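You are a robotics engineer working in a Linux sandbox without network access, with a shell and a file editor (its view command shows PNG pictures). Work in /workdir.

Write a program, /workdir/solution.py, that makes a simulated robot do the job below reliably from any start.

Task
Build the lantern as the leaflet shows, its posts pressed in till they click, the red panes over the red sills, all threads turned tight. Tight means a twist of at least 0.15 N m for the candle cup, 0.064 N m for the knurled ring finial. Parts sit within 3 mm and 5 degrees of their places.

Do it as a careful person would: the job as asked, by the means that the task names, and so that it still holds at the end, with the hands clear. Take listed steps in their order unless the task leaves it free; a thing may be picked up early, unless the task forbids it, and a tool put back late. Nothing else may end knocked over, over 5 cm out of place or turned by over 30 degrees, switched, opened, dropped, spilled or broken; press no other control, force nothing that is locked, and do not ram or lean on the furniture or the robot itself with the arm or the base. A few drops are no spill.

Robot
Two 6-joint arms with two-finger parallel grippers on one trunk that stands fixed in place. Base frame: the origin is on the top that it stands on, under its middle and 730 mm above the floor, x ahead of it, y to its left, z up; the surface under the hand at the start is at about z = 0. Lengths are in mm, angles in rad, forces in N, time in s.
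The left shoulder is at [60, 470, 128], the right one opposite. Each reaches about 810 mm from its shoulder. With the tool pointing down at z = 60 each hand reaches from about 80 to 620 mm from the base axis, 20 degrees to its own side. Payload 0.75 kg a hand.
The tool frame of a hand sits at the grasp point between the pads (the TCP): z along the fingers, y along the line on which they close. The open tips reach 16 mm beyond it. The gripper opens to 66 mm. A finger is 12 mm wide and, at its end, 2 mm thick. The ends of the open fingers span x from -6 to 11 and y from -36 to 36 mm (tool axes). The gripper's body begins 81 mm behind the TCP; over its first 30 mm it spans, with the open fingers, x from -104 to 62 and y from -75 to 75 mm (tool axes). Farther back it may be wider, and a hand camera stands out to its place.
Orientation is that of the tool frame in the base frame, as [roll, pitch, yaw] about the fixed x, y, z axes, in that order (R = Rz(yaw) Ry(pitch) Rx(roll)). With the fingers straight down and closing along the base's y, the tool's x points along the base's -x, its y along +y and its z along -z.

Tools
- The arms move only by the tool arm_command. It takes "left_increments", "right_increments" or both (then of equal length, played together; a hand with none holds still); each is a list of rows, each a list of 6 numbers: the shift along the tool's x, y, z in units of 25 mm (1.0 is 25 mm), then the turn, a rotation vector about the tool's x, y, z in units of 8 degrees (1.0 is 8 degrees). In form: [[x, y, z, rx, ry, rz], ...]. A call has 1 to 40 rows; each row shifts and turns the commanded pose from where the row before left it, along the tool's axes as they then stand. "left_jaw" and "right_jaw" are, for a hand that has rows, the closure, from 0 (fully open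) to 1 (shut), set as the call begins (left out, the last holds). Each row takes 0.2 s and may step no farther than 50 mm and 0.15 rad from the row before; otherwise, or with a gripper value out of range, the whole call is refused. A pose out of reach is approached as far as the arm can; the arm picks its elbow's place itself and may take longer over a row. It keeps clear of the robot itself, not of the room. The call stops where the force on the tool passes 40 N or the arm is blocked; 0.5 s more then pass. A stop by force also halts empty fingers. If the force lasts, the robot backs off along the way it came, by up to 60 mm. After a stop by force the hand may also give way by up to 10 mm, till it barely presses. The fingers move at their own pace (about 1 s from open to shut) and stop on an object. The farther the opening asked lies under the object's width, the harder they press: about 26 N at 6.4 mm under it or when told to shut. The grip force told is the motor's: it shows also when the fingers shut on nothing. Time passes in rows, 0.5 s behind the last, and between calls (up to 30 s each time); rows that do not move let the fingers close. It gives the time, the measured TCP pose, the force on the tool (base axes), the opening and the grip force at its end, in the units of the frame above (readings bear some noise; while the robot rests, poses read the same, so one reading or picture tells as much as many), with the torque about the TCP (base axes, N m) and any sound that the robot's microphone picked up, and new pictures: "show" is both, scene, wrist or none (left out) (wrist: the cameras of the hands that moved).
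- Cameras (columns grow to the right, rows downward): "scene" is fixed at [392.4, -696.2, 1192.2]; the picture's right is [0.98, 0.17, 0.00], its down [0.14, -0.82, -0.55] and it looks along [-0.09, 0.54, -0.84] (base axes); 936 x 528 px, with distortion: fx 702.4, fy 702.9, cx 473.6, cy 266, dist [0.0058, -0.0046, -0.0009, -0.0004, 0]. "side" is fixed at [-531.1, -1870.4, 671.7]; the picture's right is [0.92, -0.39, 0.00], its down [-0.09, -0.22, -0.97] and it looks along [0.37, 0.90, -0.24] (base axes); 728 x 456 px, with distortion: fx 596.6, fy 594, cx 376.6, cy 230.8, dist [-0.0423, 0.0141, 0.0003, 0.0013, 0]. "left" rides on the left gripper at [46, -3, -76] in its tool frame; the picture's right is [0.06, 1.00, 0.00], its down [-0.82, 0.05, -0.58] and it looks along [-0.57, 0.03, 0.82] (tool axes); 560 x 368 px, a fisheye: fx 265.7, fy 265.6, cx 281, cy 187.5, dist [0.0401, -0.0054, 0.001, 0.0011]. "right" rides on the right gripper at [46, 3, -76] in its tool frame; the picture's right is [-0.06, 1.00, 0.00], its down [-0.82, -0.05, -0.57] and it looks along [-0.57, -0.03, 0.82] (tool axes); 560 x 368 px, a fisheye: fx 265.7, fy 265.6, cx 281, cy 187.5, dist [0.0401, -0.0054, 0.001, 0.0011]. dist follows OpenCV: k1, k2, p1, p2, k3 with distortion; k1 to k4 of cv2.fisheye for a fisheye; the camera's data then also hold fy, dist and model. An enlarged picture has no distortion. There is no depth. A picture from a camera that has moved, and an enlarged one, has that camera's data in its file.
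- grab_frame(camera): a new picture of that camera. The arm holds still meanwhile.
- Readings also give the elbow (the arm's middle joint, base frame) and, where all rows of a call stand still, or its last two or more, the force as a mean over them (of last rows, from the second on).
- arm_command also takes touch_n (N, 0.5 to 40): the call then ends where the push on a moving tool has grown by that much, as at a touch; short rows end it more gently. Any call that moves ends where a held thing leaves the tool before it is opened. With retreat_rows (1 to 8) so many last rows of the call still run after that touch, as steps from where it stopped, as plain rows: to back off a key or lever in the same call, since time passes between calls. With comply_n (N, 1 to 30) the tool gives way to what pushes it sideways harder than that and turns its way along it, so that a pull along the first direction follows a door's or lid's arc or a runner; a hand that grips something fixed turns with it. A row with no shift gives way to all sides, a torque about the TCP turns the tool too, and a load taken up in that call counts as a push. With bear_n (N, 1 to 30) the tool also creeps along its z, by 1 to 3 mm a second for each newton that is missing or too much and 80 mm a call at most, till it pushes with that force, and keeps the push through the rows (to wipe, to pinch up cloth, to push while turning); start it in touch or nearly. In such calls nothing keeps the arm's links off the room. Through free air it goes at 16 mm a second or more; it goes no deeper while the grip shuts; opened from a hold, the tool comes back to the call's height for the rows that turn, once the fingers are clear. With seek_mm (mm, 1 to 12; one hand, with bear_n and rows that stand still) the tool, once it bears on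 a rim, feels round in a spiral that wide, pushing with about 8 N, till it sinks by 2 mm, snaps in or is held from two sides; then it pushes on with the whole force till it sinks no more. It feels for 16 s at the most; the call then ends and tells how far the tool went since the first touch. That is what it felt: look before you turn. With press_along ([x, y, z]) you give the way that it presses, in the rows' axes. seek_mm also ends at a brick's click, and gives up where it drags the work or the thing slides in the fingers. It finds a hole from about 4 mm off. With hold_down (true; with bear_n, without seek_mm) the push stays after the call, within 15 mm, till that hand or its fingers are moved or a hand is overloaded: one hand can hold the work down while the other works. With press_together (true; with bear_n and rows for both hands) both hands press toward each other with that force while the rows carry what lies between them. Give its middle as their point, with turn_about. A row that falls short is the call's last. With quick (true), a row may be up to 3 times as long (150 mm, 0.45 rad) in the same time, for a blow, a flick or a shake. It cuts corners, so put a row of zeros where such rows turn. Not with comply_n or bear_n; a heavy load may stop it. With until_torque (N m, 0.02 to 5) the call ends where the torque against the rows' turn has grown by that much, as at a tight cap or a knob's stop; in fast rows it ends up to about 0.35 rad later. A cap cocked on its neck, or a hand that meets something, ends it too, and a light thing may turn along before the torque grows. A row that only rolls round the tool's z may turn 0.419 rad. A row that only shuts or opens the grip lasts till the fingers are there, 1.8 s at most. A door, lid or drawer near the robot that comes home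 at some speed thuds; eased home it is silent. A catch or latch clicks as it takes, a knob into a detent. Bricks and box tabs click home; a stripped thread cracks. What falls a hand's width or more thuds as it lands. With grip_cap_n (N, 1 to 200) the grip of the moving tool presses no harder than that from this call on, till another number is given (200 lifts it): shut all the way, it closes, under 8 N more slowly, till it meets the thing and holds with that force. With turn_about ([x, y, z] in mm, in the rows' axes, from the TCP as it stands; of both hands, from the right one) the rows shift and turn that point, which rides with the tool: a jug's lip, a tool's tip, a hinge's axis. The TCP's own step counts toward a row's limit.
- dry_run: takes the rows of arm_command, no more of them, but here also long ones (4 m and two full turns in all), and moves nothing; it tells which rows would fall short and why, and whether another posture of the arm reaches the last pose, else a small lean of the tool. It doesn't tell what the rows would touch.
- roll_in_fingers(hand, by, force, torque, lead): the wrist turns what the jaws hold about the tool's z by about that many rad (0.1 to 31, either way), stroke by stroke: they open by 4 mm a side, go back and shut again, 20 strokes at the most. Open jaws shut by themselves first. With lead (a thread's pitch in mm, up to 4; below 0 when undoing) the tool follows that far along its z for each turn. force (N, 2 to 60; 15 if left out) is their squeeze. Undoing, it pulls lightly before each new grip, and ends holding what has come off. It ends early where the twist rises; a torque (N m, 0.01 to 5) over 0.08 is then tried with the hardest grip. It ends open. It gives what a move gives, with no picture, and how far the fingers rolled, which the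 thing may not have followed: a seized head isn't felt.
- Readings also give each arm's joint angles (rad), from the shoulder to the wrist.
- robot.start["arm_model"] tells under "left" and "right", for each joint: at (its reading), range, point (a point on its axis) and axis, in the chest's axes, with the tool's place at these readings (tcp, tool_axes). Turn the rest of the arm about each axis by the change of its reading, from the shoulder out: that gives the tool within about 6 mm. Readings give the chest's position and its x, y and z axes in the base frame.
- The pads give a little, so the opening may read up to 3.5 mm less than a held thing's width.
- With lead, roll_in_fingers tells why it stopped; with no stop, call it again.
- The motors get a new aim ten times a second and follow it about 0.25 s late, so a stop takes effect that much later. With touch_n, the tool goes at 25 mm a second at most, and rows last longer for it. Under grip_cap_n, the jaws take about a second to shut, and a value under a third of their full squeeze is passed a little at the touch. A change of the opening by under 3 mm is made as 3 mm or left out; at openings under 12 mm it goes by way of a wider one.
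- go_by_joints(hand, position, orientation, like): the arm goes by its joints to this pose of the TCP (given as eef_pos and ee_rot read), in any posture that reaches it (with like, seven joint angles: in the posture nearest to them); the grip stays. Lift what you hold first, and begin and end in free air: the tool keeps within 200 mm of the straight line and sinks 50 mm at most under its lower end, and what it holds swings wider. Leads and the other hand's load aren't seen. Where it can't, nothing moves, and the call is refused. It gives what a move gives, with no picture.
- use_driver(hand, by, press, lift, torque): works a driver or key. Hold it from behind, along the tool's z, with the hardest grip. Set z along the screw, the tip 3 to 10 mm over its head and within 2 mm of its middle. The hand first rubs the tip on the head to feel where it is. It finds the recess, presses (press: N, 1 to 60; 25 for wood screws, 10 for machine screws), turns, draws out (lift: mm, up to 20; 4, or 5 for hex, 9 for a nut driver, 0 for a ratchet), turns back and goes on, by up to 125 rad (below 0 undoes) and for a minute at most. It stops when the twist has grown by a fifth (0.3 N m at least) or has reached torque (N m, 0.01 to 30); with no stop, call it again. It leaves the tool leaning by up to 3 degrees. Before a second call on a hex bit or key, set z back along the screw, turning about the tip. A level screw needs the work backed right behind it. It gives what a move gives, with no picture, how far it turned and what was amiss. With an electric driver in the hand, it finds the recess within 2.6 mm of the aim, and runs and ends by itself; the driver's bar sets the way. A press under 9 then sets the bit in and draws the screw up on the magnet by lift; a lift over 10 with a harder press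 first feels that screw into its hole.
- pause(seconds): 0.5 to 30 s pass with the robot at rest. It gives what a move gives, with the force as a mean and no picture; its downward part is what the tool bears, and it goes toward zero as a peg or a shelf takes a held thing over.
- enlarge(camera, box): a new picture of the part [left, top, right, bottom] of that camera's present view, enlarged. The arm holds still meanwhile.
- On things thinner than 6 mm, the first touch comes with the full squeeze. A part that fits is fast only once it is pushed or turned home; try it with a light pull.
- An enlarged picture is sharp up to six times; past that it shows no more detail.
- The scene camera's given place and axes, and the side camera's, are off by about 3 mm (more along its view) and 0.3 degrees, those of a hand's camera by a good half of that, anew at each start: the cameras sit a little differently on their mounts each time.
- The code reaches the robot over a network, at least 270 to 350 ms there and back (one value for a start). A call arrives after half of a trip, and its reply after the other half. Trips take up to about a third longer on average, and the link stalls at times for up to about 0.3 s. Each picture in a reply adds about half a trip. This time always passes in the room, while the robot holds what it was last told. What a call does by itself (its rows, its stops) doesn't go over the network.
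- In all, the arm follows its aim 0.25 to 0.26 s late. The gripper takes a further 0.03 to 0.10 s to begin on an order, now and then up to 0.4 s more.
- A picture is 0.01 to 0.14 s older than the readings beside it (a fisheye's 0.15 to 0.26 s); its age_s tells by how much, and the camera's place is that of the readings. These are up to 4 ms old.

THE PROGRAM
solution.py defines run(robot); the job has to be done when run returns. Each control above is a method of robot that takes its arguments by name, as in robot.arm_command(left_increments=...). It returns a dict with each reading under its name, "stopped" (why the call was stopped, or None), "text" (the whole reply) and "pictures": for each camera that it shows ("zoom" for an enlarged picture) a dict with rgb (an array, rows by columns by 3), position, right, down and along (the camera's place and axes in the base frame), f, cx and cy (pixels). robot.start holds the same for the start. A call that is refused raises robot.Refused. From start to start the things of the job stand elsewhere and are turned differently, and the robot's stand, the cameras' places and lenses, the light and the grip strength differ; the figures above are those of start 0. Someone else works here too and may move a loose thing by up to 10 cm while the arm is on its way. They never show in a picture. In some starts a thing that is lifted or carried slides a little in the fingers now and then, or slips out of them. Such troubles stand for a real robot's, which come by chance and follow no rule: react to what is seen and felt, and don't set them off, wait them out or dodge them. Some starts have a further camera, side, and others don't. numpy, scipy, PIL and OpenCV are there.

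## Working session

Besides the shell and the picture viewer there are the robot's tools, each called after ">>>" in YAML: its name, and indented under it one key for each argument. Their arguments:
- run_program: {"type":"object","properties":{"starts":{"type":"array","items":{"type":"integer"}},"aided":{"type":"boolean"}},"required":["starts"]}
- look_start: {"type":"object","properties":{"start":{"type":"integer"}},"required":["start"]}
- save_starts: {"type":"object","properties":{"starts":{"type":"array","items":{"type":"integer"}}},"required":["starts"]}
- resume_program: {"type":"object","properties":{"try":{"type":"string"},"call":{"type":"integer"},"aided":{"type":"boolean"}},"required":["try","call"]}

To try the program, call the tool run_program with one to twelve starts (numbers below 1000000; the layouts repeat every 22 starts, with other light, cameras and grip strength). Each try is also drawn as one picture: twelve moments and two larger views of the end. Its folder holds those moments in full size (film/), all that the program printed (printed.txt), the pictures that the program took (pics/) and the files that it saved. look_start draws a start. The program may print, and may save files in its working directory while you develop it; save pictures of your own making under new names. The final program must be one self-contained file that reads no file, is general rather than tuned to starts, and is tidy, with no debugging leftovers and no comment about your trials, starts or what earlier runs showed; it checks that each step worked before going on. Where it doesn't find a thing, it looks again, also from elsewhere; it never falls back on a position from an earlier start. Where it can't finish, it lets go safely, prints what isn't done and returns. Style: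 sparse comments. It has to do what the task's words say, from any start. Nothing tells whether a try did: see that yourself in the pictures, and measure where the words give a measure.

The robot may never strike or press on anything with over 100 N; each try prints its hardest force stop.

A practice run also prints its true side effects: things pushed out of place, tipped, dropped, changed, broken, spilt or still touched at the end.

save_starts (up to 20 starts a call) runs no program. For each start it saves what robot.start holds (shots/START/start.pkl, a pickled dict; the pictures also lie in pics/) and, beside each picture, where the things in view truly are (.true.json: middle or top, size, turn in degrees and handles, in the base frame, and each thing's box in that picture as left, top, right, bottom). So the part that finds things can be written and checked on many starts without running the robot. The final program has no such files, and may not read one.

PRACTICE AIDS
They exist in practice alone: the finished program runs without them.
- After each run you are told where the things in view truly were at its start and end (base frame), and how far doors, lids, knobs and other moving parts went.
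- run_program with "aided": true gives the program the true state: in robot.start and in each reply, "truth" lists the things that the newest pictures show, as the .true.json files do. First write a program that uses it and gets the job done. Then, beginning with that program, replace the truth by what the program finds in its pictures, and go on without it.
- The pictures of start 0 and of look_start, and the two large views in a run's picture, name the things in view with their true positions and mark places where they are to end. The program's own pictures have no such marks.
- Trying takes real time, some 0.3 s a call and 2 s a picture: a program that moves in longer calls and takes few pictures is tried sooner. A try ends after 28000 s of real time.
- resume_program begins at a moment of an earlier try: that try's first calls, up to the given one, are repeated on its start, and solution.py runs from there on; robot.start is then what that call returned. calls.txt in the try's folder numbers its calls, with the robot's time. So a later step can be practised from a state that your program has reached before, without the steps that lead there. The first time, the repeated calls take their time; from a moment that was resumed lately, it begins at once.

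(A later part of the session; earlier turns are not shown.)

View /workdir/v/a.png

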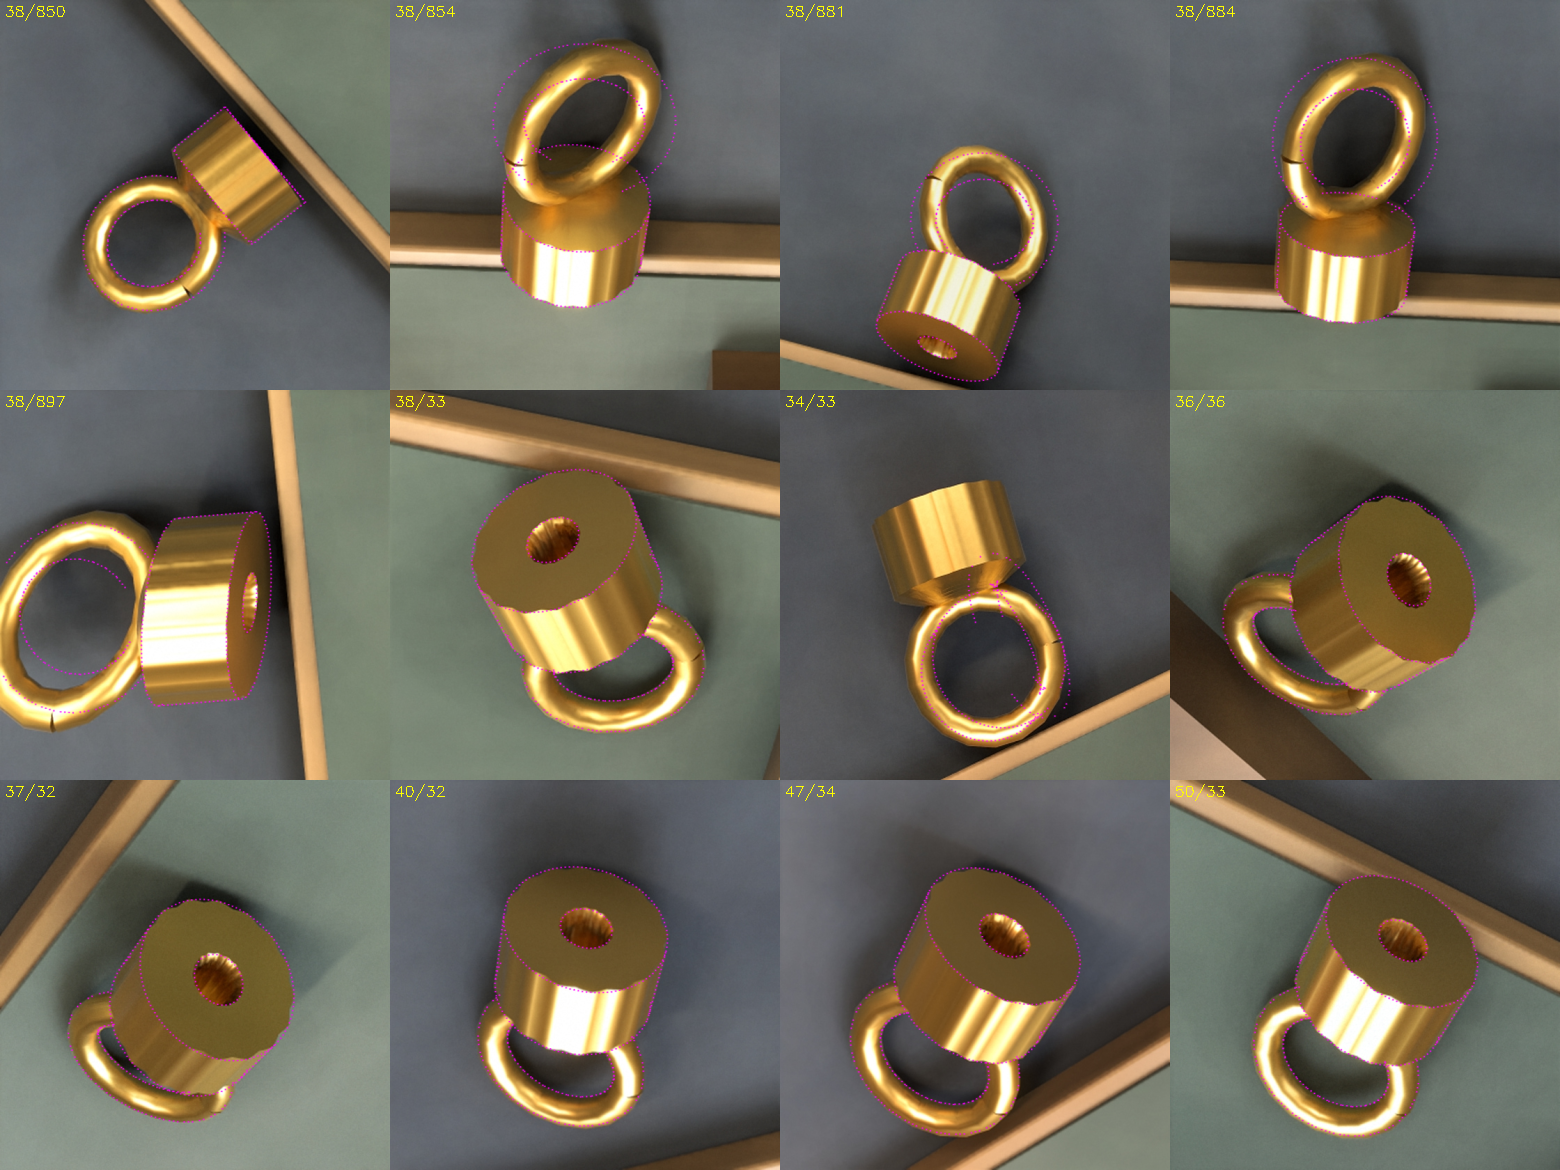

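```bash
cd /workdir && wc -l src/*.py && cat src/a_core.py src/b_view.py src/c_fit.py
```

```text
  106 src/a_core.py
   64 src/b_view.py
  276 src/c_fit.py
  144 src/d_parts.py
  266 src/e_arm.py
   50 src/f_kinds.py
  246 src/g_bench.py
  113 src/h_find.py
  309 src/i_hands.py
  398 src/j_job.py
 1972 total
from contextlib import suppress
from functools import lru_cache

import cv2
import numpy as np
from scipy.spatial import ConvexHull
from scipy.spatial.transform import Rotation

DEG = np.pi / 180
EX, EY, EZ = np.eye(3)


class Trouble(Exception):
    """A step did not go as planned."""


# ---------------------------------------------------------------- geometry

def norm(v):
    return np.linalg.norm(v, axis=-1)


def unit(v):
    return np.asarray(v, float) / np.maximum(norm(v), 1e-12)[..., None]


def rot(v):
    v = np.array(v, float)
    return Rotation.from_rotvec(v.reshape(-1, 3)).as_matrix().reshape(v.shape + (3,))


def rotvec(R):
    return Rotation.from_matrix(np.array(R).reshape(-1, 3, 3)).as_rotvec().reshape(R.shape[:-1])


def rx(a):
    return rot(np.multiply.outer(a, EX))


def ry(a):
    return rot(np.multiply.outer(a, EY))


def rz(a):
    return rot(np.multiply.outer(a, EZ))


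def pose(R=np.eye(3), p=(0, 0, 0)):
    T = np.zeros(np.broadcast_shapes(np.shape(R)[:-2], np.shape(p)[:-1]) + (4, 4))
    T[..., :3, :3], T[..., :3, 3], T[..., 3, 3] = R, p, 1
    return T


def shift(p):
    return pose(p=p)


def inv(T):
    R = T[..., :3, :3].swapaxes(-1, -2)
    return pose(R, -(R @ T[..., :3, 3:])[..., 0])


def apply(T, P):
    """Points P carried by pose T; many poses give one set of points each."""
    P = np.asarray(P, float)
    return P @ T[..., :3, :3].swapaxes(-1, -2) + (T[..., None, :3, 3] if P.ndim > 1 else T[..., :3, 3])


def gap(A, B):
    """Shift and turn, in base axes, that take pose A to pose B."""
    turn = rotvec(B[..., :3, :3] @ A[..., :3, :3].swapaxes(-1, -2))
    return np.concatenate([B[..., :3, 3] - A[..., :3, 3], turn], -1)


def moved(T, d):
    return pose(rot(d[..., 3:]) @ T[..., :3, :3], T[..., :3, 3] + d[..., :3])


def wrap(a, period=2 * np.pi):
    return (a + period / 2) % period - period / 2


def heading(v):
    return np.arctan2(v[..., 1], v[..., 0])


def polar(r, a, z=0.0):
    return np.stack(np.broadcast_arrays(r * np.cos(a), r * np.sin(a), z), -1).astype(float)


def around(n):
    return np.arange(n) * 2 * np.pi / n


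def grid(*axes):
    return np.stack(np.meshgrid(*axes, indexing='ij'), -1).reshape(-1, len(axes)).astype(float)


def pointing(v):
    """Axes whose z lies along v."""
    return rz(heading(v)) @ ry(np.arccos(unit(v)[2]))


def down(yaw=0.0, lean=0.0):
    """Tool axes with the fingers down; the camera looks toward yaw, and lean tips the fingers that way."""
    return rz(yaw) @ ry(np.pi - lean)


# ---------------------------------------------------------------- pictures

class View:
    """One picture and its camera; T is the camera's pose in the base frame."""

    def __init__(self, data):
        self.rgb = data['rgb']
        self.size = np.array(self.rgb.shape[1::-1])
        self.f = np.array([data['f'], data.get('fy', data['f'])])
        self.c = np.array([data['cx'], data['cy']])
        self.kind, self.dist = data.get('model'), np.array(data.get('dist', ()), float)
        axes = np.array([data['right'], data['down'], data['along']], float).T
        self.T = pose(rot(rotvec(axes)), data['position'])
        self.blockers = []

    def pixels(self, C):
        z = np.maximum(C[..., 2:], 1e-3)
        xy = C[..., :2] / z
        if self.kind == 'fisheye':
            r = np.maximum(np.linalg.norm(C[..., :2], axis=-1, keepdims=True), 1e-9)
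            t = np.minimum(np.arctan2(r, C[..., 2:]), 1.7)
            xy = C[..., :2] / r * t * np.polyval(np.r_[self.dist[::-1], 1], t * t)
        elif self.kind:
            k1, k2, p1, p2, k3 = self.dist
            x, y = np.moveaxis(np.clip(xy, -1.3, 1.3), -1, 0)
            r2 = x * x + y * y
            g = r2 * (k1 + r2 * (k2 + r2 * k3))
            xy = xy + np.stack([x * g + 2 * p1 * x * y + p2 * (r2 + 2 * x * x),
                                y * g + 2 * p2 * x * y + p1 * (r2 + 2 * y * y)], -1)
        return xy * self.f + self.c

    def project(self, P):
        return self.pixels(apply(inv(self.T), P))

    def rays(self, uv):
        uv = np.asarray(uv, float)
        flat = uv.reshape(-1, 1, 2)
        K = np.array([[self.f[0], 0, self.c[0]], [0, self.f[1], self.c[1]], [0, 0, 1]])
        if self.kind == 'fisheye':
            xy = cv2.fisheye.undistortPoints(flat, K, self.dist)
        else:
            xy = cv2.undistortPoints(flat, K, self.dist if self.kind else None)
        d = np.c_[xy.reshape(-1, 2), np.ones(len(flat))] @ self.T[:3, :3].T
        return unit(d).reshape(uv.shape[:-1] + (3,))

    def on_plane(self, uv, z):
        d = self.rays(uv)
        return self.T[:3, 3] + d * ((z - self.T[2, 3]) / d[..., 2:])

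    def inside(self, uv, margin=0):
        return ((uv >= margin) & (uv <= self.size - 1 - margin)).all(-1)

    def scale(self, p):
        """Pixels to the millimetre at point p."""
        C = apply(inv(self.T), p)
        return self.f[0] / max(np.linalg.norm(C) if self.kind == 'fisheye' else C[2], 1)

    def box(self, points, margin=4):
        uv = self.project(points)
        lo = np.clip(uv.min(0) - margin, 0, self.size - 24)
        hi = np.clip(uv.max(0) + margin, lo + 24, self.size)
        return [int(v) for v in np.r_[lo, hi]]


# ---------------------------------------------------------------- edge models

def polygon(r, n, z=0.0, turn=0.0, at=(0, 0, 0)):
    return polar(r, turn + around(n), z) + at


def rectangle(x, y, z=0.0):
    return np.array([[x, y, z], [-x, y, z], [-x, -y, z], [x, -y, z]], float)


class Shape:
    """Edges that show in pictures, round walls that show as outlines, and convex solids that hide things."""

    def __init__(self):
        self.lines, self.walls, self.tubes, self.solids = [], [], [], []

    def line(self, a, b, weight=1.0):
        self.lines.append(np.r_[a, b, weight])

    def loop(self, points, weight=1.0):
        for a, b in zip(points, np.roll(points, -1, 0)):
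            self.line(a, b, weight)

    def circle(self, r, z, weight=1.0, at=(0, 0, 0)):
        self.loop(polygon(r * 1.002, 40, z, at=at), weight)

    def solid(self, points):
        self.solids.append(ConvexHull(points))

    def prism(self, low, high, top=1.0, sides=1.0, foot=0.0):
        self.solid(np.vstack([low, high]))
        for points, weight in ((high, top), (low, foot)):
            if weight:
                self.loop(points, weight)
        for a, b in zip(low, high) if sides else ():
            self.line(a, b, sides)

    def wall(self, profile, weight=1.0, solid=True, at=(0, 0, 0)):
        """A smooth round wall through the points (r, z), about an axis along z."""
        r, z = np.array(profile, float).T
        slope = np.gradient(r, z)
        for i in range(len(r) - 1 if weight else 0):
            self.walls.append([r[i], z[i], slope[i], r[i + 1], z[i + 1], slope[i + 1], weight, at[0], at[1]])
        if solid:
            self.solid(np.vstack([polygon(a, 14, b, at=at) for a, b in profile]))

    def tube(self, points, r, weight=1.0):
        self.tubes += [np.r_[a, b, weight, r] for a, b in zip(points[:-1], points[1:])]

    def done(self, spacing=8):
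        self.lines, self.walls = np.reshape(self.lines, (-1, 7)), np.reshape(self.walls, (-1, 9))
        self.tubes = np.reshape(self.tubes, (-1, 8))
        planes = [h.equations[np.unique(h.equations.round(3) + 0.0, axis=0, return_index=True)[1]] for h in self.solids]
        self.planes = np.vstack(planes).astype(np.float32)
        self.starts = np.cumsum([0] + [len(p) for p in planes[:-1]])
        self.corners = np.vstack([h.points[h.vertices] for h in self.solids])
        self.low, self.high = self.corners.min(0), self.corners.max(0)
        self.middle = (self.low + self.high) / 2
        P = np.vstack([np.linspace(a, np.linspace(b, c, int(2 * norm(c - b) / spacing) + 2),
                                   int(2 * max(norm(b - a), norm(c - a)) / spacing) + 2).reshape(-1, 3)
                       for h in self.solids for a, b, c in h.points[h.simplices]])
        P = P[np.argsort(-norm(P - self.middle))]
        self.points = P[np.unique(np.round(P / spacing), axis=0, return_index=True)[1]]
        return self

    def distance(self, P, cap):
        """How far each point lies outside, as far as that is less than cap."""
        d = np.maximum(self.low - P, P - self.high).max(1)
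        near = d < cap
        heights = P[near].astype(np.float32) @ self.planes[:, :3].T + self.planes[:, 3]
        d[near] = np.maximum(np.maximum.reduceat(heights, self.starts, 1).min(1), d[near])
        return d

    def segments(self, eye):
        r0, z0, s0, r1, z1, s1, weight, x, y = self.walls.T
        ex, ey, at = eye[0] - x, eye[1] - y, np.c_[x, y, 0 * x]
        c0, c1 = ((r + s * (eye[2] - z)) / np.maximum(np.hypot(ex, ey), 1e-6) for r, z, s in ((r0, z0, s0), (r1, z1, s1)))
        weight = weight * (np.maximum(np.abs(c0), np.abs(c1)) < 0.98)
        A, B = self.tubes[:, :3], self.tubes[:, 3:6]
        aside = unit(np.cross(B - A, eye - (A + B) / 2)) * self.tubes[:, 7:]
        out = [self.lines]
        for side in (-1, 1):
            a0, a1 = (np.arctan2(ey, ex) + side * np.arccos(np.clip(c, -1, 1)) for c in (c0, c1))
            out.append(np.c_[polar(r0, a0, z0) + at, polar(r1, a1, z1) + at, weight])
            out.append(np.c_[A + side * aside, B + side * aside, self.tubes[:, 6]])
        return np.vstack(out)

    def hides(self, eye, P, margin=-0.25):
        ray = np.where(np.abs(P - eye) < 1e-9, 1e-9, P - eye)
        a, b = (self.low - 3 - eye) / ray, (self.high + 3 - eye) / ray
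        hidden = np.maximum(np.minimum(a, b).max(1), 0) < np.minimum(np.maximum(a, b).min(1), 1)
        if hidden.any():
            near, far = (X.astype(np.float32) @ self.planes[:, :3].T + (self.planes[:, 3] - np.float32(margin))
                         for X in (P[hidden], eye))
            t = near / np.where(near == far, np.float32(1e-6), near - far)
            enter = np.maximum.reduceat(np.where(near > 0, np.where(far > 0, 2, t), 0), self.starts, 1)
            hidden[hidden] = (enter < np.minimum.reduceat(np.where(far > 0, t, 1), self.starts, 1)).any(1)
        return hidden


def outline(view, shape, T, others=(), step=5.0, bare=False):
    """Visible edge points of a shape at pose T: points, directions (both in base axes) and weights."""
    eye = view.T[:3, 3]
    S = shape.segments(apply(inv(T), eye))
    S = S[S[:, 6] > 0]
    A, B = apply(T, S[:, :3]), apply(T, S[:, 3:6])
    a, b = view.project(A), view.project(B)
    ends = np.r_[0, np.cumsum(np.minimum(np.linalg.norm(b - a, axis=1), 1500))]
    at = np.arange(0.5 * step, ends[-1], step)
    index = np.searchsorted(ends, at) - 1
    t = (at - ends[index]) / np.maximum(np.diff(ends)[index], 1e-9)
    D = (B - A)[index]
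    P, weight = A[index] + D * t[:, None], S[index, 6]
    keep = apply(inv(view.T), P)[:, 2] > 10
    blockers = [(shape, T, -0.25)] + [(s, U, -0.25) for s, U in others if s is not shape or U is not T]
    if not bare:
        keep &= view.inside(view.project(P), 4)
        blockers += [(s, view.T @ U, margin) for s, U, margin in view.blockers]
    for s, U, margin in blockers:
        if keep.any():
            R, p = U[:3, :3], U[:3, 3]
            keep[keep] = ~s.hides((eye - p) @ R, (P[keep] - p) @ R, margin)
    return P[keep], unit(D[keep]), weight[keep]


@lru_cache(3)
def smooth(view):
    return cv2.GaussianBlur(view.rgb.astype(np.float32), (0, 0), 0.7)


@lru_cache(8)
def edge_maps(view, spread):
    """How clearly, in per cent, an edge of each of 8 directions passes within some pixels of each pixel."""
    image = cv2.GaussianBlur(np.log(smooth(view) + 40), (0, 0), 0.7)
    gx, gy = (cv2.Sobel(image, cv2.CV_32F, i, 1 - i, scale=1 / 8) for i in (1, 0))
    xx, yy, xy = (cv2.GaussianBlur(np.einsum('ijk,ijk->ij', a, b), (0, 0), 0.8) for a, b in ((gx, gx), (gy, gy), (gx, gy)))
    size, angle = np.sqrt(np.hypot(xx - yy, 2 * xy)), np.arctan2(2 * xy, xx - yy)
    clear = 100 * size ** 2 / (size ** 2 + (0.03 + 2 * np.median(size)) ** 2)
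    disc = cv2.getStructuringElement(cv2.MORPH_ELLIPSE, (2 * int(spread * 0.6) + 1,) * 2)
    maps = np.empty((8,) + size.shape, np.int8)
    for k in range(8):
        aligned = clear * np.maximum(np.cos(angle - k * np.pi / 4), 0) ** 2
        maps[k] = np.rint(cv2.GaussianBlur(cv2.dilate(aligned, disc), (0, 0), 0.5 * spread))
    return maps - np.rint(0.7 * maps.mean(0)).astype(np.int8)


def normals(view, P, D):
    uv = view.project(P)
    along = unit(view.project(P + 0.2 * D) - uv)
    return uv, along, along[..., ::-1] * [-1, 1]


def match(view, P, D, weight, motions, spread):
    """Scores many rigid motions of a set of edge points."""
    maps = edge_maps(view, spread)
    normal = normals(view, P, D)[2]
    bins = np.round(np.arctan2(normal[:, 1], normal[:, 0]) * 8 / np.pi).astype(int) % 8
    M = (inv(view.T) @ motions).astype(np.float32)
    uv = view.pixels(np.einsum('hij,nj->hni', M[:, :3, :3], P.astype(np.float32), optimize=True) + M[:, None, :3, 3])
    u, v = np.moveaxis(np.clip(np.rint(uv), 0, view.size - 1).astype(int), -1, 0)
    return (maps[bins, v, u] * view.inside(uv, 2)) @ weight / 100


def edge_candidates(view, uv, along, normal, reach):
    """Offsets and clearness of the strongest edges across each model edge."""
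    d = np.arange(-reach - 2, reach + 3)
    across = uv[:, None] + normal[:, None] * d[:, None]
    profile = sum(cv2.remap(smooth(view), (across + s * along[:, None]).astype(np.float32), None,
                            cv2.INTER_CUBIC, borderMode=cv2.BORDER_REPLICATE) for s in range(-2, 3)) / 5
    g = np.linalg.norm(profile[:, 2:] - profile[:, :-2], axis=2) * 0.7 / (profile.mean((1, 2))[:, None] + 40)
    a, b, c = g[:, :-2], g[:, 1:-1], g[:, 2:]
    offset = d[2:-2] + np.clip(0.5 * (a - c) / np.minimum(a - 2 * b + c, -1e-9), -0.5, 0.5)
    floor = 0.02 + 2 * np.percentile(g, 30)
    clear = b * b / (b * b + floor ** 2) * (b >= a) * (b > c) * (0.4 + 0.6 * b / (b.max(1, keepdims=True) + 1e-9))
    best = np.argsort(-clear, 1)[:, :2 + reach // 3]
    return np.take_along_axis(offset, best, 1), np.take_along_axis(clear, best, 1)


def motion(frame, x):
    """Rigid motions from shifts and turns along a frame's axes."""
    return frame @ pose(rot(x[..., 3:]), x[..., :3]) @ inv(frame)


def covariance(sigma):
    return np.diag(np.square(sigma)) if np.ndim(sigma) == 1 else sigma


def carry(cov, A, B):
    """The covariance of a motion, given along the axes of frame A, along those of frame B."""
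    T = inv(B) @ A
    R = T[:3, :3]
    J = np.block([[R, np.cross(T[:3, 3], R.T).T], [0 * R, R]])
    return J @ covariance(cov) @ J.T


class Fit:
    """Moves a rigid group of things, [(shape, pose)], till its edges lie on those of a picture.

    sigma says how far it may be off along and about the axes of frame: six spreads, or their covariance.
    score is the share of its edges that were met, proof the same for the direction in which fewest were."""

    def __init__(self, view, things, frame, sigma, others=(), search=True, effort=3):
        self.view, self.things, self.frame, self.others = view, things, frame, list(others)
        self.prior, self.random = np.linalg.inv(covariance(sigma)), np.random.default_rng(0)
        self.x, self.info = np.zeros(6), np.zeros((6, 6))
        self.score = self.proof = self.count = 0
        if search:
            self.search()
        for reach, width, rounds in ((14, 2.4, effort), (7, 1.4, effort // 2), (3, 0.8, 0))[not effort:]:
            self.refine(reach, width, rounds)
        self.M = motion(frame, self.x)
        self.T = self.M @ things[0][1]
        self.cov = np.linalg.inv(self.info + self.prior)
        self.sound = self.count > 15 and self.score + max(self.proof, 0.3) > 1

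    def samples(self, step, most):
        """Edge points, their directions and weights, and the pixels across each edge for each unit of motion."""
        view, R = self.view, self.frame[:3, :3]
        things = [(s, motion(self.frame, self.x) @ T) for s, T in self.things]
        P, D, w = map(np.concatenate, zip(*[outline(view, s, T, things + self.others, step) for s, T in things]))
        pick = self.random.permutation(len(P))[:most]
        P, D, w = P[pick], D[pick], w[pick]
        uv, _, normal = normals(view, P, D)
        g = np.stack([((view.project(P + 0.1 * e) - uv) * normal).sum(1) / 0.1 for e in np.eye(3)], 1)
        return P, D, w, np.c_[g @ R, np.cross(P - self.frame[:3, 3] - R @ self.x[:3], g) @ R]

    def scatter(self, X, cov, count):
        steps = self.random.normal(size=(count, 6)) @ np.linalg.cholesky(cov).T
        return np.vstack([X, X[self.random.integers(len(X), size=count)] + steps])

    def search(self):
        """Tries many motions at random, from coarse to fine."""
        P, D, w, J = self.samples(6, 260)
        if len(P) < 3:
            return
        H, X, cov = J.T @ J / len(J), self.x[None], 1.7 * np.linalg.inv(self.prior)
        spread = np.sqrt(np.trace(H @ cov))
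        for tolerance in [t for t in (16, 10, 6, 4) if t < 0.6 * spread] + [2.5, 2.5]:
            X = self.scatter(X, cov, 1500)
            score = match(self.view, P, D, w, motion(self.frame, X), tolerance) / w.sum()
            X = X[np.argsort(0.004 * (X @ self.prior * X).sum(1) - score)[:25]]
            cov = np.linalg.inv(H / (0.3 * tolerance) ** 2 + 4 * self.prior)
        self.x = X[0]

    def refine(self, reach, width, rounds):
        """Draws the edges to the nearest in the picture; close parallel ones mislead, hence rounds of many starts."""
        P, D, w, J = self.samples(5, 400 if rounds else 3000)
        if len(P) < 3:
            return
        uv, along, normal = normals(self.view, P, D)
        offset, clear = (np.float32(v).T[:, None] for v in edge_candidates(self.view, uv, along, normal, reach))
        squares, w, J = (J[:, :, None] * J[:, None]).reshape(len(J), -1), np.float32(w), np.float32(J)

        def nearness(X, s):
            misses = offset - np.float32(X - self.x) @ J.T
            return clear * np.exp(np.maximum(np.float32(-0.5 / s ** 2) * misses ** 2, -30))

        X = np.array([self.x, 0 * self.x] if rounds else [self.x])
        for turn in range(max(rounds, 1)):
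            cov = np.linalg.inv(squares.mean(0).reshape(6, 6) * ((4 + 2 * turn) / reach) ** 2 + self.prior)
            X = self.scatter(X, cov, 60 * bool(rounds))
            for s in np.geomspace(width, 0.5 * width, 6):
                near = nearness(X, s)
                found = near.sum(0) + 1e-12
                k = w * found / (found + 0.12) / (12 * s * s)
                info = (k @ squares).reshape(-1, 6, 6)
                pull = (k * (near * offset).sum(0) / found) @ J - self.prior @ self.x
                X = self.x + np.linalg.solve(info + self.prior, pull[..., None])[..., 0]
            met = np.minimum(1.5 * nearness(X, 1.0).max(0), 1)
            order = np.unique(np.round((X @ self.prior * X).sum(1) - met @ w / 3, 1), return_index=True)[1]
            X, met, self.info = X[order[:6]], met[order[0]], info[order[0]]
        self.x, self.score, self.count = X[0], met @ w / w.sum(), len(w)
        sectors = w[:, None] * np.cos(heading(normal)[:, None] - around(6) / 2) ** 8
        self.proof = (met @ sectors / (sectors.sum(0) + 2)).min()
```

```bash
cd /workdir && cat src/d_parts.py src/e_arm.py
```

```text
# ---------------------------------------------------------------- the kit's parts (mm)

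BOARD_TOP = 10.0
POST_CIRCLE, SOCKET_FLOOR, SOCKET_TOP, SILL_TOP, STUD_TOP = 68.0, 8.0, 21.0, 24.0, 16.4
SILL_CIRCLE = POST_CIRCLE * np.cos(30 * DEG)
POST_FOOT, POST_LENGTH, POST_SHOULDER = 10.0, 125.0, 116.0
PANE_HALF, PANE_HEIGHT = 29.0, 100.0
DOME_PLATE, DOME_NECK, DOME_STUD = 7.0, 85.0, 93.0
CUP_FOOT, RING_SEAT, DOME_SEAT = 8.8, 126.0, 128.0
POST_HOLES = [(x, y) for y in (165, 225, 285) for x in (-50, -115)]
PANE_SLOTS = [(x, y) for y in (-200, -290) for x in (60, -15, -90)]
POST_RACK, PANE_RACK = (-82.5, 225, 57.5, 85, 12), (-15, -245, 95, 85, 20)


def board_shape():
    s = Shape()
    s.prism(rectangle(165, 410, -BOARD_TOP), rectangle(165, 410), 0.5, 0, 0.2)
    s.loop(rectangle(161, 406))
    for x, y, dx, dy, h in (POST_RACK, PANE_RACK):
        s.prism(rectangle(dx, dy) + [x, y, 0], rectangle(dx, dy, h) + [x, y, 0], 1, 0.5, 0.3)
    return s.done(500)


def base_shape():
    s = Shape()
    s.prism(polygon(89.5, 6), polygon(89.5, 6, 4), 1, 0, 0.4)
    s.prism(polygon(83.2, 6, 4), polygon(83.2, 6, SOCKET_FLOOR), 0.4, 0, 0)
    for k in range(6):
        at = polar(POST_CIRCLE, k * 60 * DEG)
        corners = [polygon(r, 6, z, 30 * DEG, at) for r in (13.36, 8.24) for z in (SOCKET_FLOOR, SOCKET_TOP)]
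        s.loop(corners[1])
        s.loop(corners[3], 1.5)
        for j in range(6):
            s.solid(np.vstack([c[[j - 1, j]] for c in corners]))
            s.line(corners[0][j], corners[1][j], 0.4)
        T = pose(rz((k * 60 + 30) * DEG)) @ shift(EX * SILL_CIRCLE)
        s.prism(apply(T, rectangle(4.85, 22.4, SOCKET_FLOOR)), apply(T, rectangle(4.85, 22.4, SILL_TOP)), 1, 0, 0)
    s.wall([(3, SOCKET_FLOOR), (3, STUD_TOP - 1)])
    s.circle(2, STUD_TOP)
    return s.done(500)


def post_shape():
    s = Shape()
    s.prism(polygon(7.9, 6, 0, 30 * DEG), polygon(7.9, 6, 12, 30 * DEG), 0, 0.5, 0.5)
    s.wall([(10.5, 12), (10.5, 13.5)], 0)
    s.circle(10.5, 13.5, 1.5)
    s.wall([(4.6, 13.5), (4.6, 110)], 0)
    s.wall([(3, POST_SHOULDER), (3, 121)])
    s.wall([(3, 121), (0.8, POST_LENGTH)])
    for k in range(6):
        T = pose(rz((k * 60 + 30) * DEG))

        def pair(x, y, z):
            return [apply(T @ pose(rz(-side * 30 * DEG)), [x, side * y, z]) for side in (-1, 1)]
        low, high, top = pair(9.18, 1.56, 13.5), pair(9.18, 1.56, 109.6), pair(9.2, 2.95, POST_SHOULDER)
        ridge, tip = apply(T, [[9.67, 0, 13.5], [9.67, 0, POST_SHOULDER]]), apply(T, [5.9, 0, POST_SHOULDER])
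        s.solid(np.vstack([low, high, top, ridge, tip, pair(4.6, 1.56, 13.5), pair(4.6, 1.56, 109.6)]))
        s.line(*ridge, 0.5)
        for a, b, c in zip(low, high, top):
            s.line(a, b)
            s.line(b, c)
        s.loop([ridge[1], top[0], tip, top[1]], 1.5)
    return s.done()


def pane_shape():
    s = Shape()
    s.prism(rectangle(1, PANE_HALF), rectangle(1, PANE_HALF, PANE_HEIGHT), 1, 1, 1)
    return s.done()


def ring_shape():
    s = Shape()
    for k in range(6):
        at = polar(POST_CIRCLE, k * 60 * DEG)
        s.wall([(9.8, 0), (9.8, 9)], 0.5, at=at)
        s.circle(3.75, 9, 2, at)
        T = pose(rz((k * 60 + 30) * DEG))
        s.solid(apply(T, [[x, y * x * 0.577, z] for x in (53.25, 64.6) for y in (-1, 1) for z in (0, 9)]))
        for z, weight in ((9, 1), (0, 0.4)):
            arc = polar(9.8, (k * 60 + np.linspace(-85, 85, 14)) * DEG, z) + at
            for a, b in zip(arc[:-1], arc[1:]):
                s.line(a, b, weight)
            for x in (53.25, 64.6):
                s.line(apply(T, [x, -25, z]), apply(T, [x, 25, z]), weight)
    return s.done()


def dome_shape():
    s = Shape()
    s.prism(polygon(74, 6, DOME_PLATE), polygon(74, 6, 9.6), 1, 0, 0.7)
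    s.wall([(47, 9.6), (49.6, 20), (51, 29), (47.7, 38), (41.3, 48), (27.2, 58), (14.3, 65.5)], 0.6)
    s.wall([(11.9, 68), (11.9, DOME_NECK)])
    s.wall([(3, DOME_NECK), (3, DOME_STUD - 1)])
    for r, z, weight in ((47.3, 9.6, 0.4), (38.85, 50.4, 0.6), (14.3, 65.5, 0.6), (11.9, 68, 0.6),
                         (11.9, DOME_NECK, 1.5), (2, DOME_STUD, 1.5)):
        s.circle(r, z, weight)
    return s.done()


def cup_shape():
    s = Shape()
    for r, z, weight in ((22.5, 30, 1.5), (20.1, 30, 1.5), (21.55, 12, 0.7), (11, 0, 0.4)):
        s.circle(r, z, weight)
    s.wall([(21.55, 12), (21.55, 28)], 0.7, solid=False)
    s.wall([(11, 0), (11, 12)], 0.5)
    s.wall([(21.55, 12), (21.55, 14)], 0)
    corners = [polygon(r, 12, z) for r in (21.7, 20.7) for z in (12, 30)]
    for j in range(12):
        s.solid(np.vstack([c[[j - 1, j]] for c in corners]))
    return s.done()


def candle_shape(body=1.0):
    s = Shape()
    s.wall([(18, 2), (18, 44.5)], body)
    s.wall([(16, 0), (18, 2)], 0)
    s.wall([(18, 44.5), (16.5, 45.7)], 0)
    for r, z, weight in ((17.8, 45, 1), (18, 2, 0.5), (16, 0, 0.7)):
        s.circle(r, z, weight * body)
    s.tube([EZ * 46.5, EZ * 52], 0.7, 1 - body)
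    return s.done()


def finial_shape(loop_weight=1.0):
    s = Shape()
    s.wall([(12.1, 0), (12.1, 13)])
    s.wall([(12.1, 13), (4, 16)], 0)
    for r, z in ((12.1, 0), (12.1, 13), (3.8, 0)):
        s.circle(r, z)
    a = np.linspace(-60, 240, 25) * DEG
    loop = np.c_[11.8 * np.cos(a), 0 * a, 27.9 + 11.8 * np.sin(a)]
    s.tube(loop, 2.4, loop_weight)
    for ends in zip(loop[:-3:3], loop[3::3]):
        s.solid(np.vstack([p + 1.6 * np.r_[np.eye(3), -np.eye(3)] for p in ends]))
    return s.done()


BOARD, BASE, POST, PANE, RING = board_shape(), base_shape(), post_shape(), pane_shape(), ring_shape()
DOME, CUP, CANDLE, FINIAL = dome_shape(), cup_shape(), candle_shape(), finial_shape()
WICK, KNURL = candle_shape(0), finial_shape(0)


# ---------------------------------------------------------------- the arms

JAW, FINGER_TIP, PAD = 66.0, 16.0, np.array([2.5, 0, 11.0])
JOINT_LOW = np.array([-2.6, -0.9, 0.5, -2.3, 0.25, -2.9])
JOINT_HIGH = np.array([2.6, 1.33, 2.65, 2.3, 2.1, 2.9])
JOINT_PLAY = np.array([[0, 3], [-1, 13], [-3, 10], [0, 3], [0, 5], [0, 5]]) * 1e-3  # middle and half width
JOINT_JITTER = np.array([1.2, 2.5, 2.5, 2, 2.5, 3]) * 1e-3
JOINT_GIVE = 1 / np.array([100, 265, 260, 40, 120, 20]) * 1e-3  # rad per N mm
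SUBSETS = grid(*[(0, 1)] * 6)


def finger_shape(side):
    s = Shape()
    cuts = [[(x, side * (0.075 * (FINGER_TIP - z) + y), z) for x in xs for y in (0, thick)] for z, xs, thick in (
        (FINGER_TIP, (-3.5, 8.5), 2), (-30, (-17, 18), 17), (-40, (-20, 21), 20), (-45, (-22, 26), 20),
        (-53, (-24, 27.5), 20), (-62, (-22, 22), 20), (-82, (-18, 20), 20))]
    s.solid(np.vstack(cuts[:3]))
    s.solid(np.vstack(cuts[2:]))
    return s.done()


def blocks_shape(spacing, *blocks):
    s = Shape()
    for block in blocks:
        s.solid(grid(*block) if len(block) == 3 else block)
    return s.done(spacing)


FINGERS = finger_shape(1), finger_shape(-1)
PALM = blocks_shape(18, ((-27, 27), (-78, 78), (-110, -79)), ((27, 63), (-12, 12), (-96, -66)),
                    ((-105, -27), (-32, 32), (-136, -81)), ((-36, 30), (-36, 36), (-232, -110)))
FOREARM = blocks_shape(40, ((-30, 30), (-42, 42), (-25, 300)))
UPPER_ARM = blocks_shape(45, np.vstack([rectangle(28, 38, 60), grid((-84, 30), (-40, 40), (265, 330))]))
ARM_SHAPES = [UPPER_ARM, FOREARM, PALM, *FINGERS]


class Chain:
    """Kinematics of one arm: waist, shoulder, elbow and a wrist of three joints."""

    def __init__(self, model, chest):
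        self.shoulder, elbow, wrist = apply(chest, np.array(model['point'])[[1, 3, 5]])
        self.upper, self.fore = norm(elbow - self.shoulder), norm(wrist - elbow)
        self.hand = norm(apply(chest, model['tcp']) - wrist)

    def frames(self, q):
        waist = rz(q[..., 0])
        upper = pose(waist @ ry(q[..., 1]), self.shoulder)
        fore = upper @ pose(ry(q[..., 2]), EZ * self.upper)
        wrist = pose(rz(q[..., 3]) @ ry(q[..., 4]) @ rz(q[..., 5]), EZ * self.fore)
        return upper, fore, fore @ wrist @ shift(EZ * self.hand)

    def fk(self, q):
        return self.frames(q)[2]

    def ik(self, T):
        d = T[..., :3, 3] - self.hand * T[..., :3, 2] - self.shoulder
        a, b, c = self.upper, self.fore, norm(d)
        bend = np.arccos(np.clip((c * c - a * a - b * b) / (2 * a * b), -1, 1))
        lift = np.arccos(d[..., 2] / c) - np.arctan2(b * np.sin(bend), a + b * np.cos(bend))
        W = (rz(heading(d)) @ ry(lift + bend)).swapaxes(-1, -2) @ T[..., :3, :3]
        return np.stack([heading(d), lift, bend, heading(W[..., 2]), np.arccos(np.clip(W[..., 2, 2], -1, 1)),
                         np.arctan2(W[..., 2, 1], -W[..., 2, 0])], -1)


def within_limits(q, slack=0.0):
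    return ((q > JOINT_LOW - slack) & (q < JOINT_HIGH + slack)).all(-1)


class Arm:
    """One arm. It learns where it truly is from its camera, and how far its joints trail their aims."""

    ERRORS = np.array([0.03, 0.015, 0.015, 0.05, 0.02, 0.06, 7, 7, 1.5, 2, 2, 2, 0.004, 0.004, 0.004])

    def __init__(self, robot, name, heard):
        self.robot, self.name, start = robot, name, robot.start
        self.chain = Chain(start['arm_model'][name], pose(np.array(start['chest axes']).T, start['chest position']))
        self.foot, self.heard = shift(self.chain.shoulder * [1, 1, 0]), heard
        self.read(start)
        self.aim, self.play, self.play_doubt = self.q.copy(), JOINT_PLAY.copy(), np.eye(2) * np.full((6, 1, 1), 0.003 ** 2)
        self.lens = View(start['pictures'][name])
        self.mount = inv(self.chain.fk(self.q)) @ self.lens.T
        self.held, self.hold, self.hold_doubt, self.least_opening = None, None, None, 0.0
        self.forget()

    def forget(self):
        self.errors, self.doubt, self.sightings, self.bias = np.zeros(15), np.diag(self.ERRORS ** 2), [], np.eye(4)

    def read(self, reply):
        self.reply = reply
        self.heard.update((reply.get('heard') or '').replace(',', ' ').split())
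        T = pose(Rotation.from_euler('xyz', reply[self.name + '_ee_rot']).as_matrix(), reply[self.name + '_eef_pos'])
        self.q, self.opening = self.chain.ik(T), reply[self.name + '_grip_width']

    def frames(self, q=None):
        q = self.q if q is None else q
        return [self.bias @ shift(self.errors[6:9]) @ T for T in self.chain.frames(q + self.errors[:6])]

    def tool(self, q=None):
        return self.frames(q)[2]

    def solve(self, T):
        return self.chain.ik(inv(self.bias @ shift(self.errors[6:9])) @ T) - self.errors[:6]

    def jacobian(self, point=PAD):
        return gap(self.tool() @ shift(point), self.tool(self.q + 1e-5 * np.eye(6)) @ shift(point)).T / 1e-5

    def parts(self, q=None, opening=None):
        upper, fore, tool = self.frames(q)
        half = EY * (self.opening if opening is None else opening) / 2
        return list(zip(ARM_SHAPES, (upper, fore, tool, tool @ shift(half), tool @ shift(-half))))

    def bulk(self, q=None):
        return self.parts(q) + ([(self.held.shape, self.tool(q) @ self.hold)] if self.held else [])

    def camera_on_tool(self):
        return pose(rot(self.errors[12:]), self.errors[9:12]) @ self.mount

    def camera_tool(self, q, errors):
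        """The tool's pose as it would follow from its camera's, for a set of errors."""
        T = shift(errors[..., 6:9]) @ self.chain.fk(q + errors[..., :6])
        return T @ pose(rot(errors[..., 12:]), errors[..., 9:12])

    def slopes(self, q):
        T = self.camera_tool(q, self.errors)
        nudged = self.camera_tool(q[..., None, :], self.errors + 1e-5 * np.eye(15))
        return T, gap(T[..., None, :, :], nudged).swapaxes(-1, -2) / 1e-5

    def spread(self):
        """How far the camera may be from where it is thought to be."""
        J = self.slopes(self.q)[1]
        return np.sqrt(np.diag(J @ self.doubt @ J.T) + np.repeat([1.2, 0.005], 3) ** 2)

    def learn(self, camera, info):
        """Takes in a measured pose of the camera."""
        cov = np.linalg.inv(info + np.diag(np.repeat([50, 0.3], 3) ** -2.0)) + np.diag(np.repeat([0.5, 0.002], 3) ** 2)
        alike = [s for s in self.sightings if np.abs(s[0] - self.q).max() < 0.08]
        self.sightings = [s for s in self.sightings if all(s is not a for a in alike[1:])]
        self.sightings.append((self.q, camera @ inv(self.mount), np.linalg.inv(cov)))
        q, seen, W = (np.array(v) for v in zip(*self.sightings))
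        for _ in range(4):
            T, J = self.slopes(q)
            e = gap(T, seen)
            trust = 1 / (1 + np.einsum('ni,nij,nj->n', e, W, e) / 30)
            JW = J.swapaxes(1, 2) @ W * trust[:, None, None]
            self.doubt = np.linalg.inv((JW @ J).sum(0) + np.diag(self.ERRORS ** -2))
            self.errors = self.errors + self.doubt @ ((JW @ e[..., None]).sum(0)[:, 0] - self.errors / self.ERRORS ** 2)
        self.bias = camera @ inv(self.camera_tool(self.q, self.errors) @ self.mount)

    def steps(self, path, pace):
        """A path of joint angles, from here on, cut into even steps of about pace millimetres."""
        path = np.vstack([self.q, path])
        fine = np.vstack([path[:1]] + [np.linspace(a, b, 9)[1:] for a, b in zip(path[:-1], path[1:])])
        T = self.chain.fk(fine)
        d = gap(T[:-1], T[1:])
        size = np.max([norm(d[:, :3]), 300 * norm(d[:, 3:]), 200 * np.abs(np.diff(fine, axis=0)).max(1)], 0)
        along = np.r_[0, np.cumsum(size + 1e-9)]
        at = np.linspace(0, along[-1], int(along[-1] / pace) + 2)
        return np.stack([np.interp(at, along, v) for v in fine.T], 1)

    def send(self, aims, jaw=None, **options):
        """Gives the arm a row of aims."""
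        aims = [*aims, aims[-1], aims[-1]]
        if jaw is not None:
            options[self.name + '_jaw'] = float(np.clip(1 - jaw / JAW, 0, 1))
        while aims:
            turn = self.chain.fk(np.array([self.aim, aims[0]]))
            d = gap(*turn)
            count = int(max(norm(d[:3]) / 45, norm(d[3:]) / 0.14)) + 1
            aims[:1] = np.linspace(self.aim, aims[0], count + 1)[1:]
            T = self.chain.fk(np.array([self.aim] + aims[:40]))
            D = inv(T[:-1]) @ T[1:]
            rows = np.c_[D[:, :3, 3] / 25, rotvec(D[:, :3, :3]) / (8 * DEG)]
            fits = (norm(rows[:, :3]) < 1.9) & (norm(rows[:, 3:]) * 8 * DEG < 0.145)
            count = len(rows) if fits.all() else int(np.argmin(fits))
            self.read(self.robot.arm_command(**{self.name + '_increments': rows[:count].tolist()}, **options))
            self.aim, aims = aims[count - 1], aims[count:]
            if self.reply['stopped']:
                self.aim = self.q.copy()
                raise Trouble('the %s arm was %s' % (self.name, self.reply['stopped']))
            if 'out of reach' in self.reply['text']:
                wish, self.aim = self.aim, np.clip(self.aim, *(self.q + self.lead(self.q, way) for way in (-1, 1)))
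                if np.abs(wish - self.aim).max() > 0.08:
                    raise Trouble('the %s arm fell short' % self.name)
            if self.held and self.opening < self.least_opening:
                raise Trouble('the %s slipped' % self.held.name)

    def lead(self, q, way):
        """How far each aim has to lie ahead of its joint to move it one way (1) or the other (-1)."""
        reach = norm((self.chain.fk(q)[..., :3, 3] - self.chain.shoulder)[..., :2])
        weight = np.multiply.outer(np.maximum(reach - 280, 0), [0, 4e-5, 0, 0, 0, 0])
        return self.play[:, 0] - weight + way * (self.play[:, 1] + weight)

    def learn_play(self, before, way):
        gone = self.q - before
        miss = self.aim - self.q - self.lead(self.q, way)
        stuck = way * gone < 0.001
        miss = np.clip(miss + 0.002 * way * stuck, -0.03, 0.03)
        drift = np.minimum(0.0004 + 0.02 * np.abs(gone).max(), 0.005)
        P = self.play_doubt + np.diag([drift, 0.25 * drift]) ** 2
        h = np.c_[np.ones(6), way] * ((np.abs(way) == 1) & (~stuck | (way * miss > 0)))[:, None]
        Ph = np.einsum('jab,jb->ja', P, h)
        gain = Ph / ((Ph * h).sum(1) + JOINT_JITTER ** 2)[:, None]
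        self.play = np.maximum(self.play + gain * miss[:, None], [-1, 0.001])
        self.play_doubt = P - gain[:, :, None] * Ph[:, None, :]

    def follow(self, path, pace=26, push=None, free=True, **options):
        """Moves along a path of joint angles, each aim led by its joint's play; push is a force to end with."""
        Q, before, ways = self.steps(path, pace), self.q, [np.zeros(6)]
        for step in np.diff(Q, axis=0):
            ways.append(np.clip(ways[-1] + step / 0.002, -1, 1))
        aims = Q + self.lead(Q, np.array(ways[1:2] + ways[1:]))
        if push is not None:
            load = JOINT_GIVE * (push @ self.jacobian()[:3])
            load += self.lead(Q[-1], np.clip(load / 0.004, -1, 1))
            aims = np.vstack([aims, np.linspace(aims[-1], Q[-1] + load, int(norm(push) / 3) + 2)[1:]])
        self.send(aims, **options)
        if free and push is None:
            self.learn_play(before, ways[-1])

    def nudge(self, change, learn=True):
        """Turns some joints a little, while the aims of the others rest within their play."""
        before, way = self.q, np.sign(change)
        taut = before + self.lead(before, 0.6 * way)
        self.send(np.linspace(taut, before + change + self.lead(before, way), int(np.abs(change).max() / 0.008) + 3))
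        if learn:
            self.learn_play(before, way)

    def settle(self, T, point=PAD, above=0.0, within=(0.7, 1.8, 0.7 * DEG), tries=7):
        """Creeps up on pose T, by as few joints as will do; within: across, in height, in angle at a point of the tool.

        With above, it stays that much higher, at a place from which the shoulder alone lowers it through T."""
        for attempt in range(tries):
            J, W = self.jacobian(point), np.diag(1 / np.repeat(within, (2, 1, 3)))
            e = gap(self.tool() @ shift(point), T @ shift(point))
            if above:
                W[:2, 2] = -J[:2, 1] / J[2, 1] / within[0]
                e = e + J[:, 1] / J[2, 1] * above
            A, e = W @ J * SUBSETS[:, None], W @ e
            changes = np.linalg.pinv(A) @ e * SUBSETS
            left = norm(np.einsum('sij,sj->si', A, changes) - e) ** 2 + 0.5 * ((A * JOINT_JITTER) ** 2).sum((1, 2))
            change = changes[left.argmin()]
            if np.abs(e).max() < 1 or not change.any():
                return
            self.nudge(change / max(np.abs(change).max() / 0.1, 1))

    def dip(self, depth):
        """Lowers the tool by the shoulder alone, so that it keeps its place across."""
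        self.nudge(np.eye(6)[1] * depth / -self.jacobian(self.hold[:3, 3])[2, 1], learn=False)

    def line(self, T):
        """Joint angles along the straight way to pose T."""
        here = self.tool()
        d = gap(here, T)
        count = int(max(norm(d[:3]) / 10, norm(d[3:]) / 0.05)) + 1
        Q = self.solve(moved(here, np.linspace(0, 1, count + 1)[1:, None] * d))
        if not within_limits(Q, 0.12).all() or np.abs(np.diff(np.vstack([self.q, Q]), axis=0)).max() > 0.6:
            raise Trouble('the %s arm cannot reach there' % self.name)
        return Q

    def slide(self, T, pace=12, **options):
        self.follow(self.line(T), pace, **options)

    def grip(self, opening, force=200):
        self.send([self.aim], jaw=opening, grip_cap_n=force)
```

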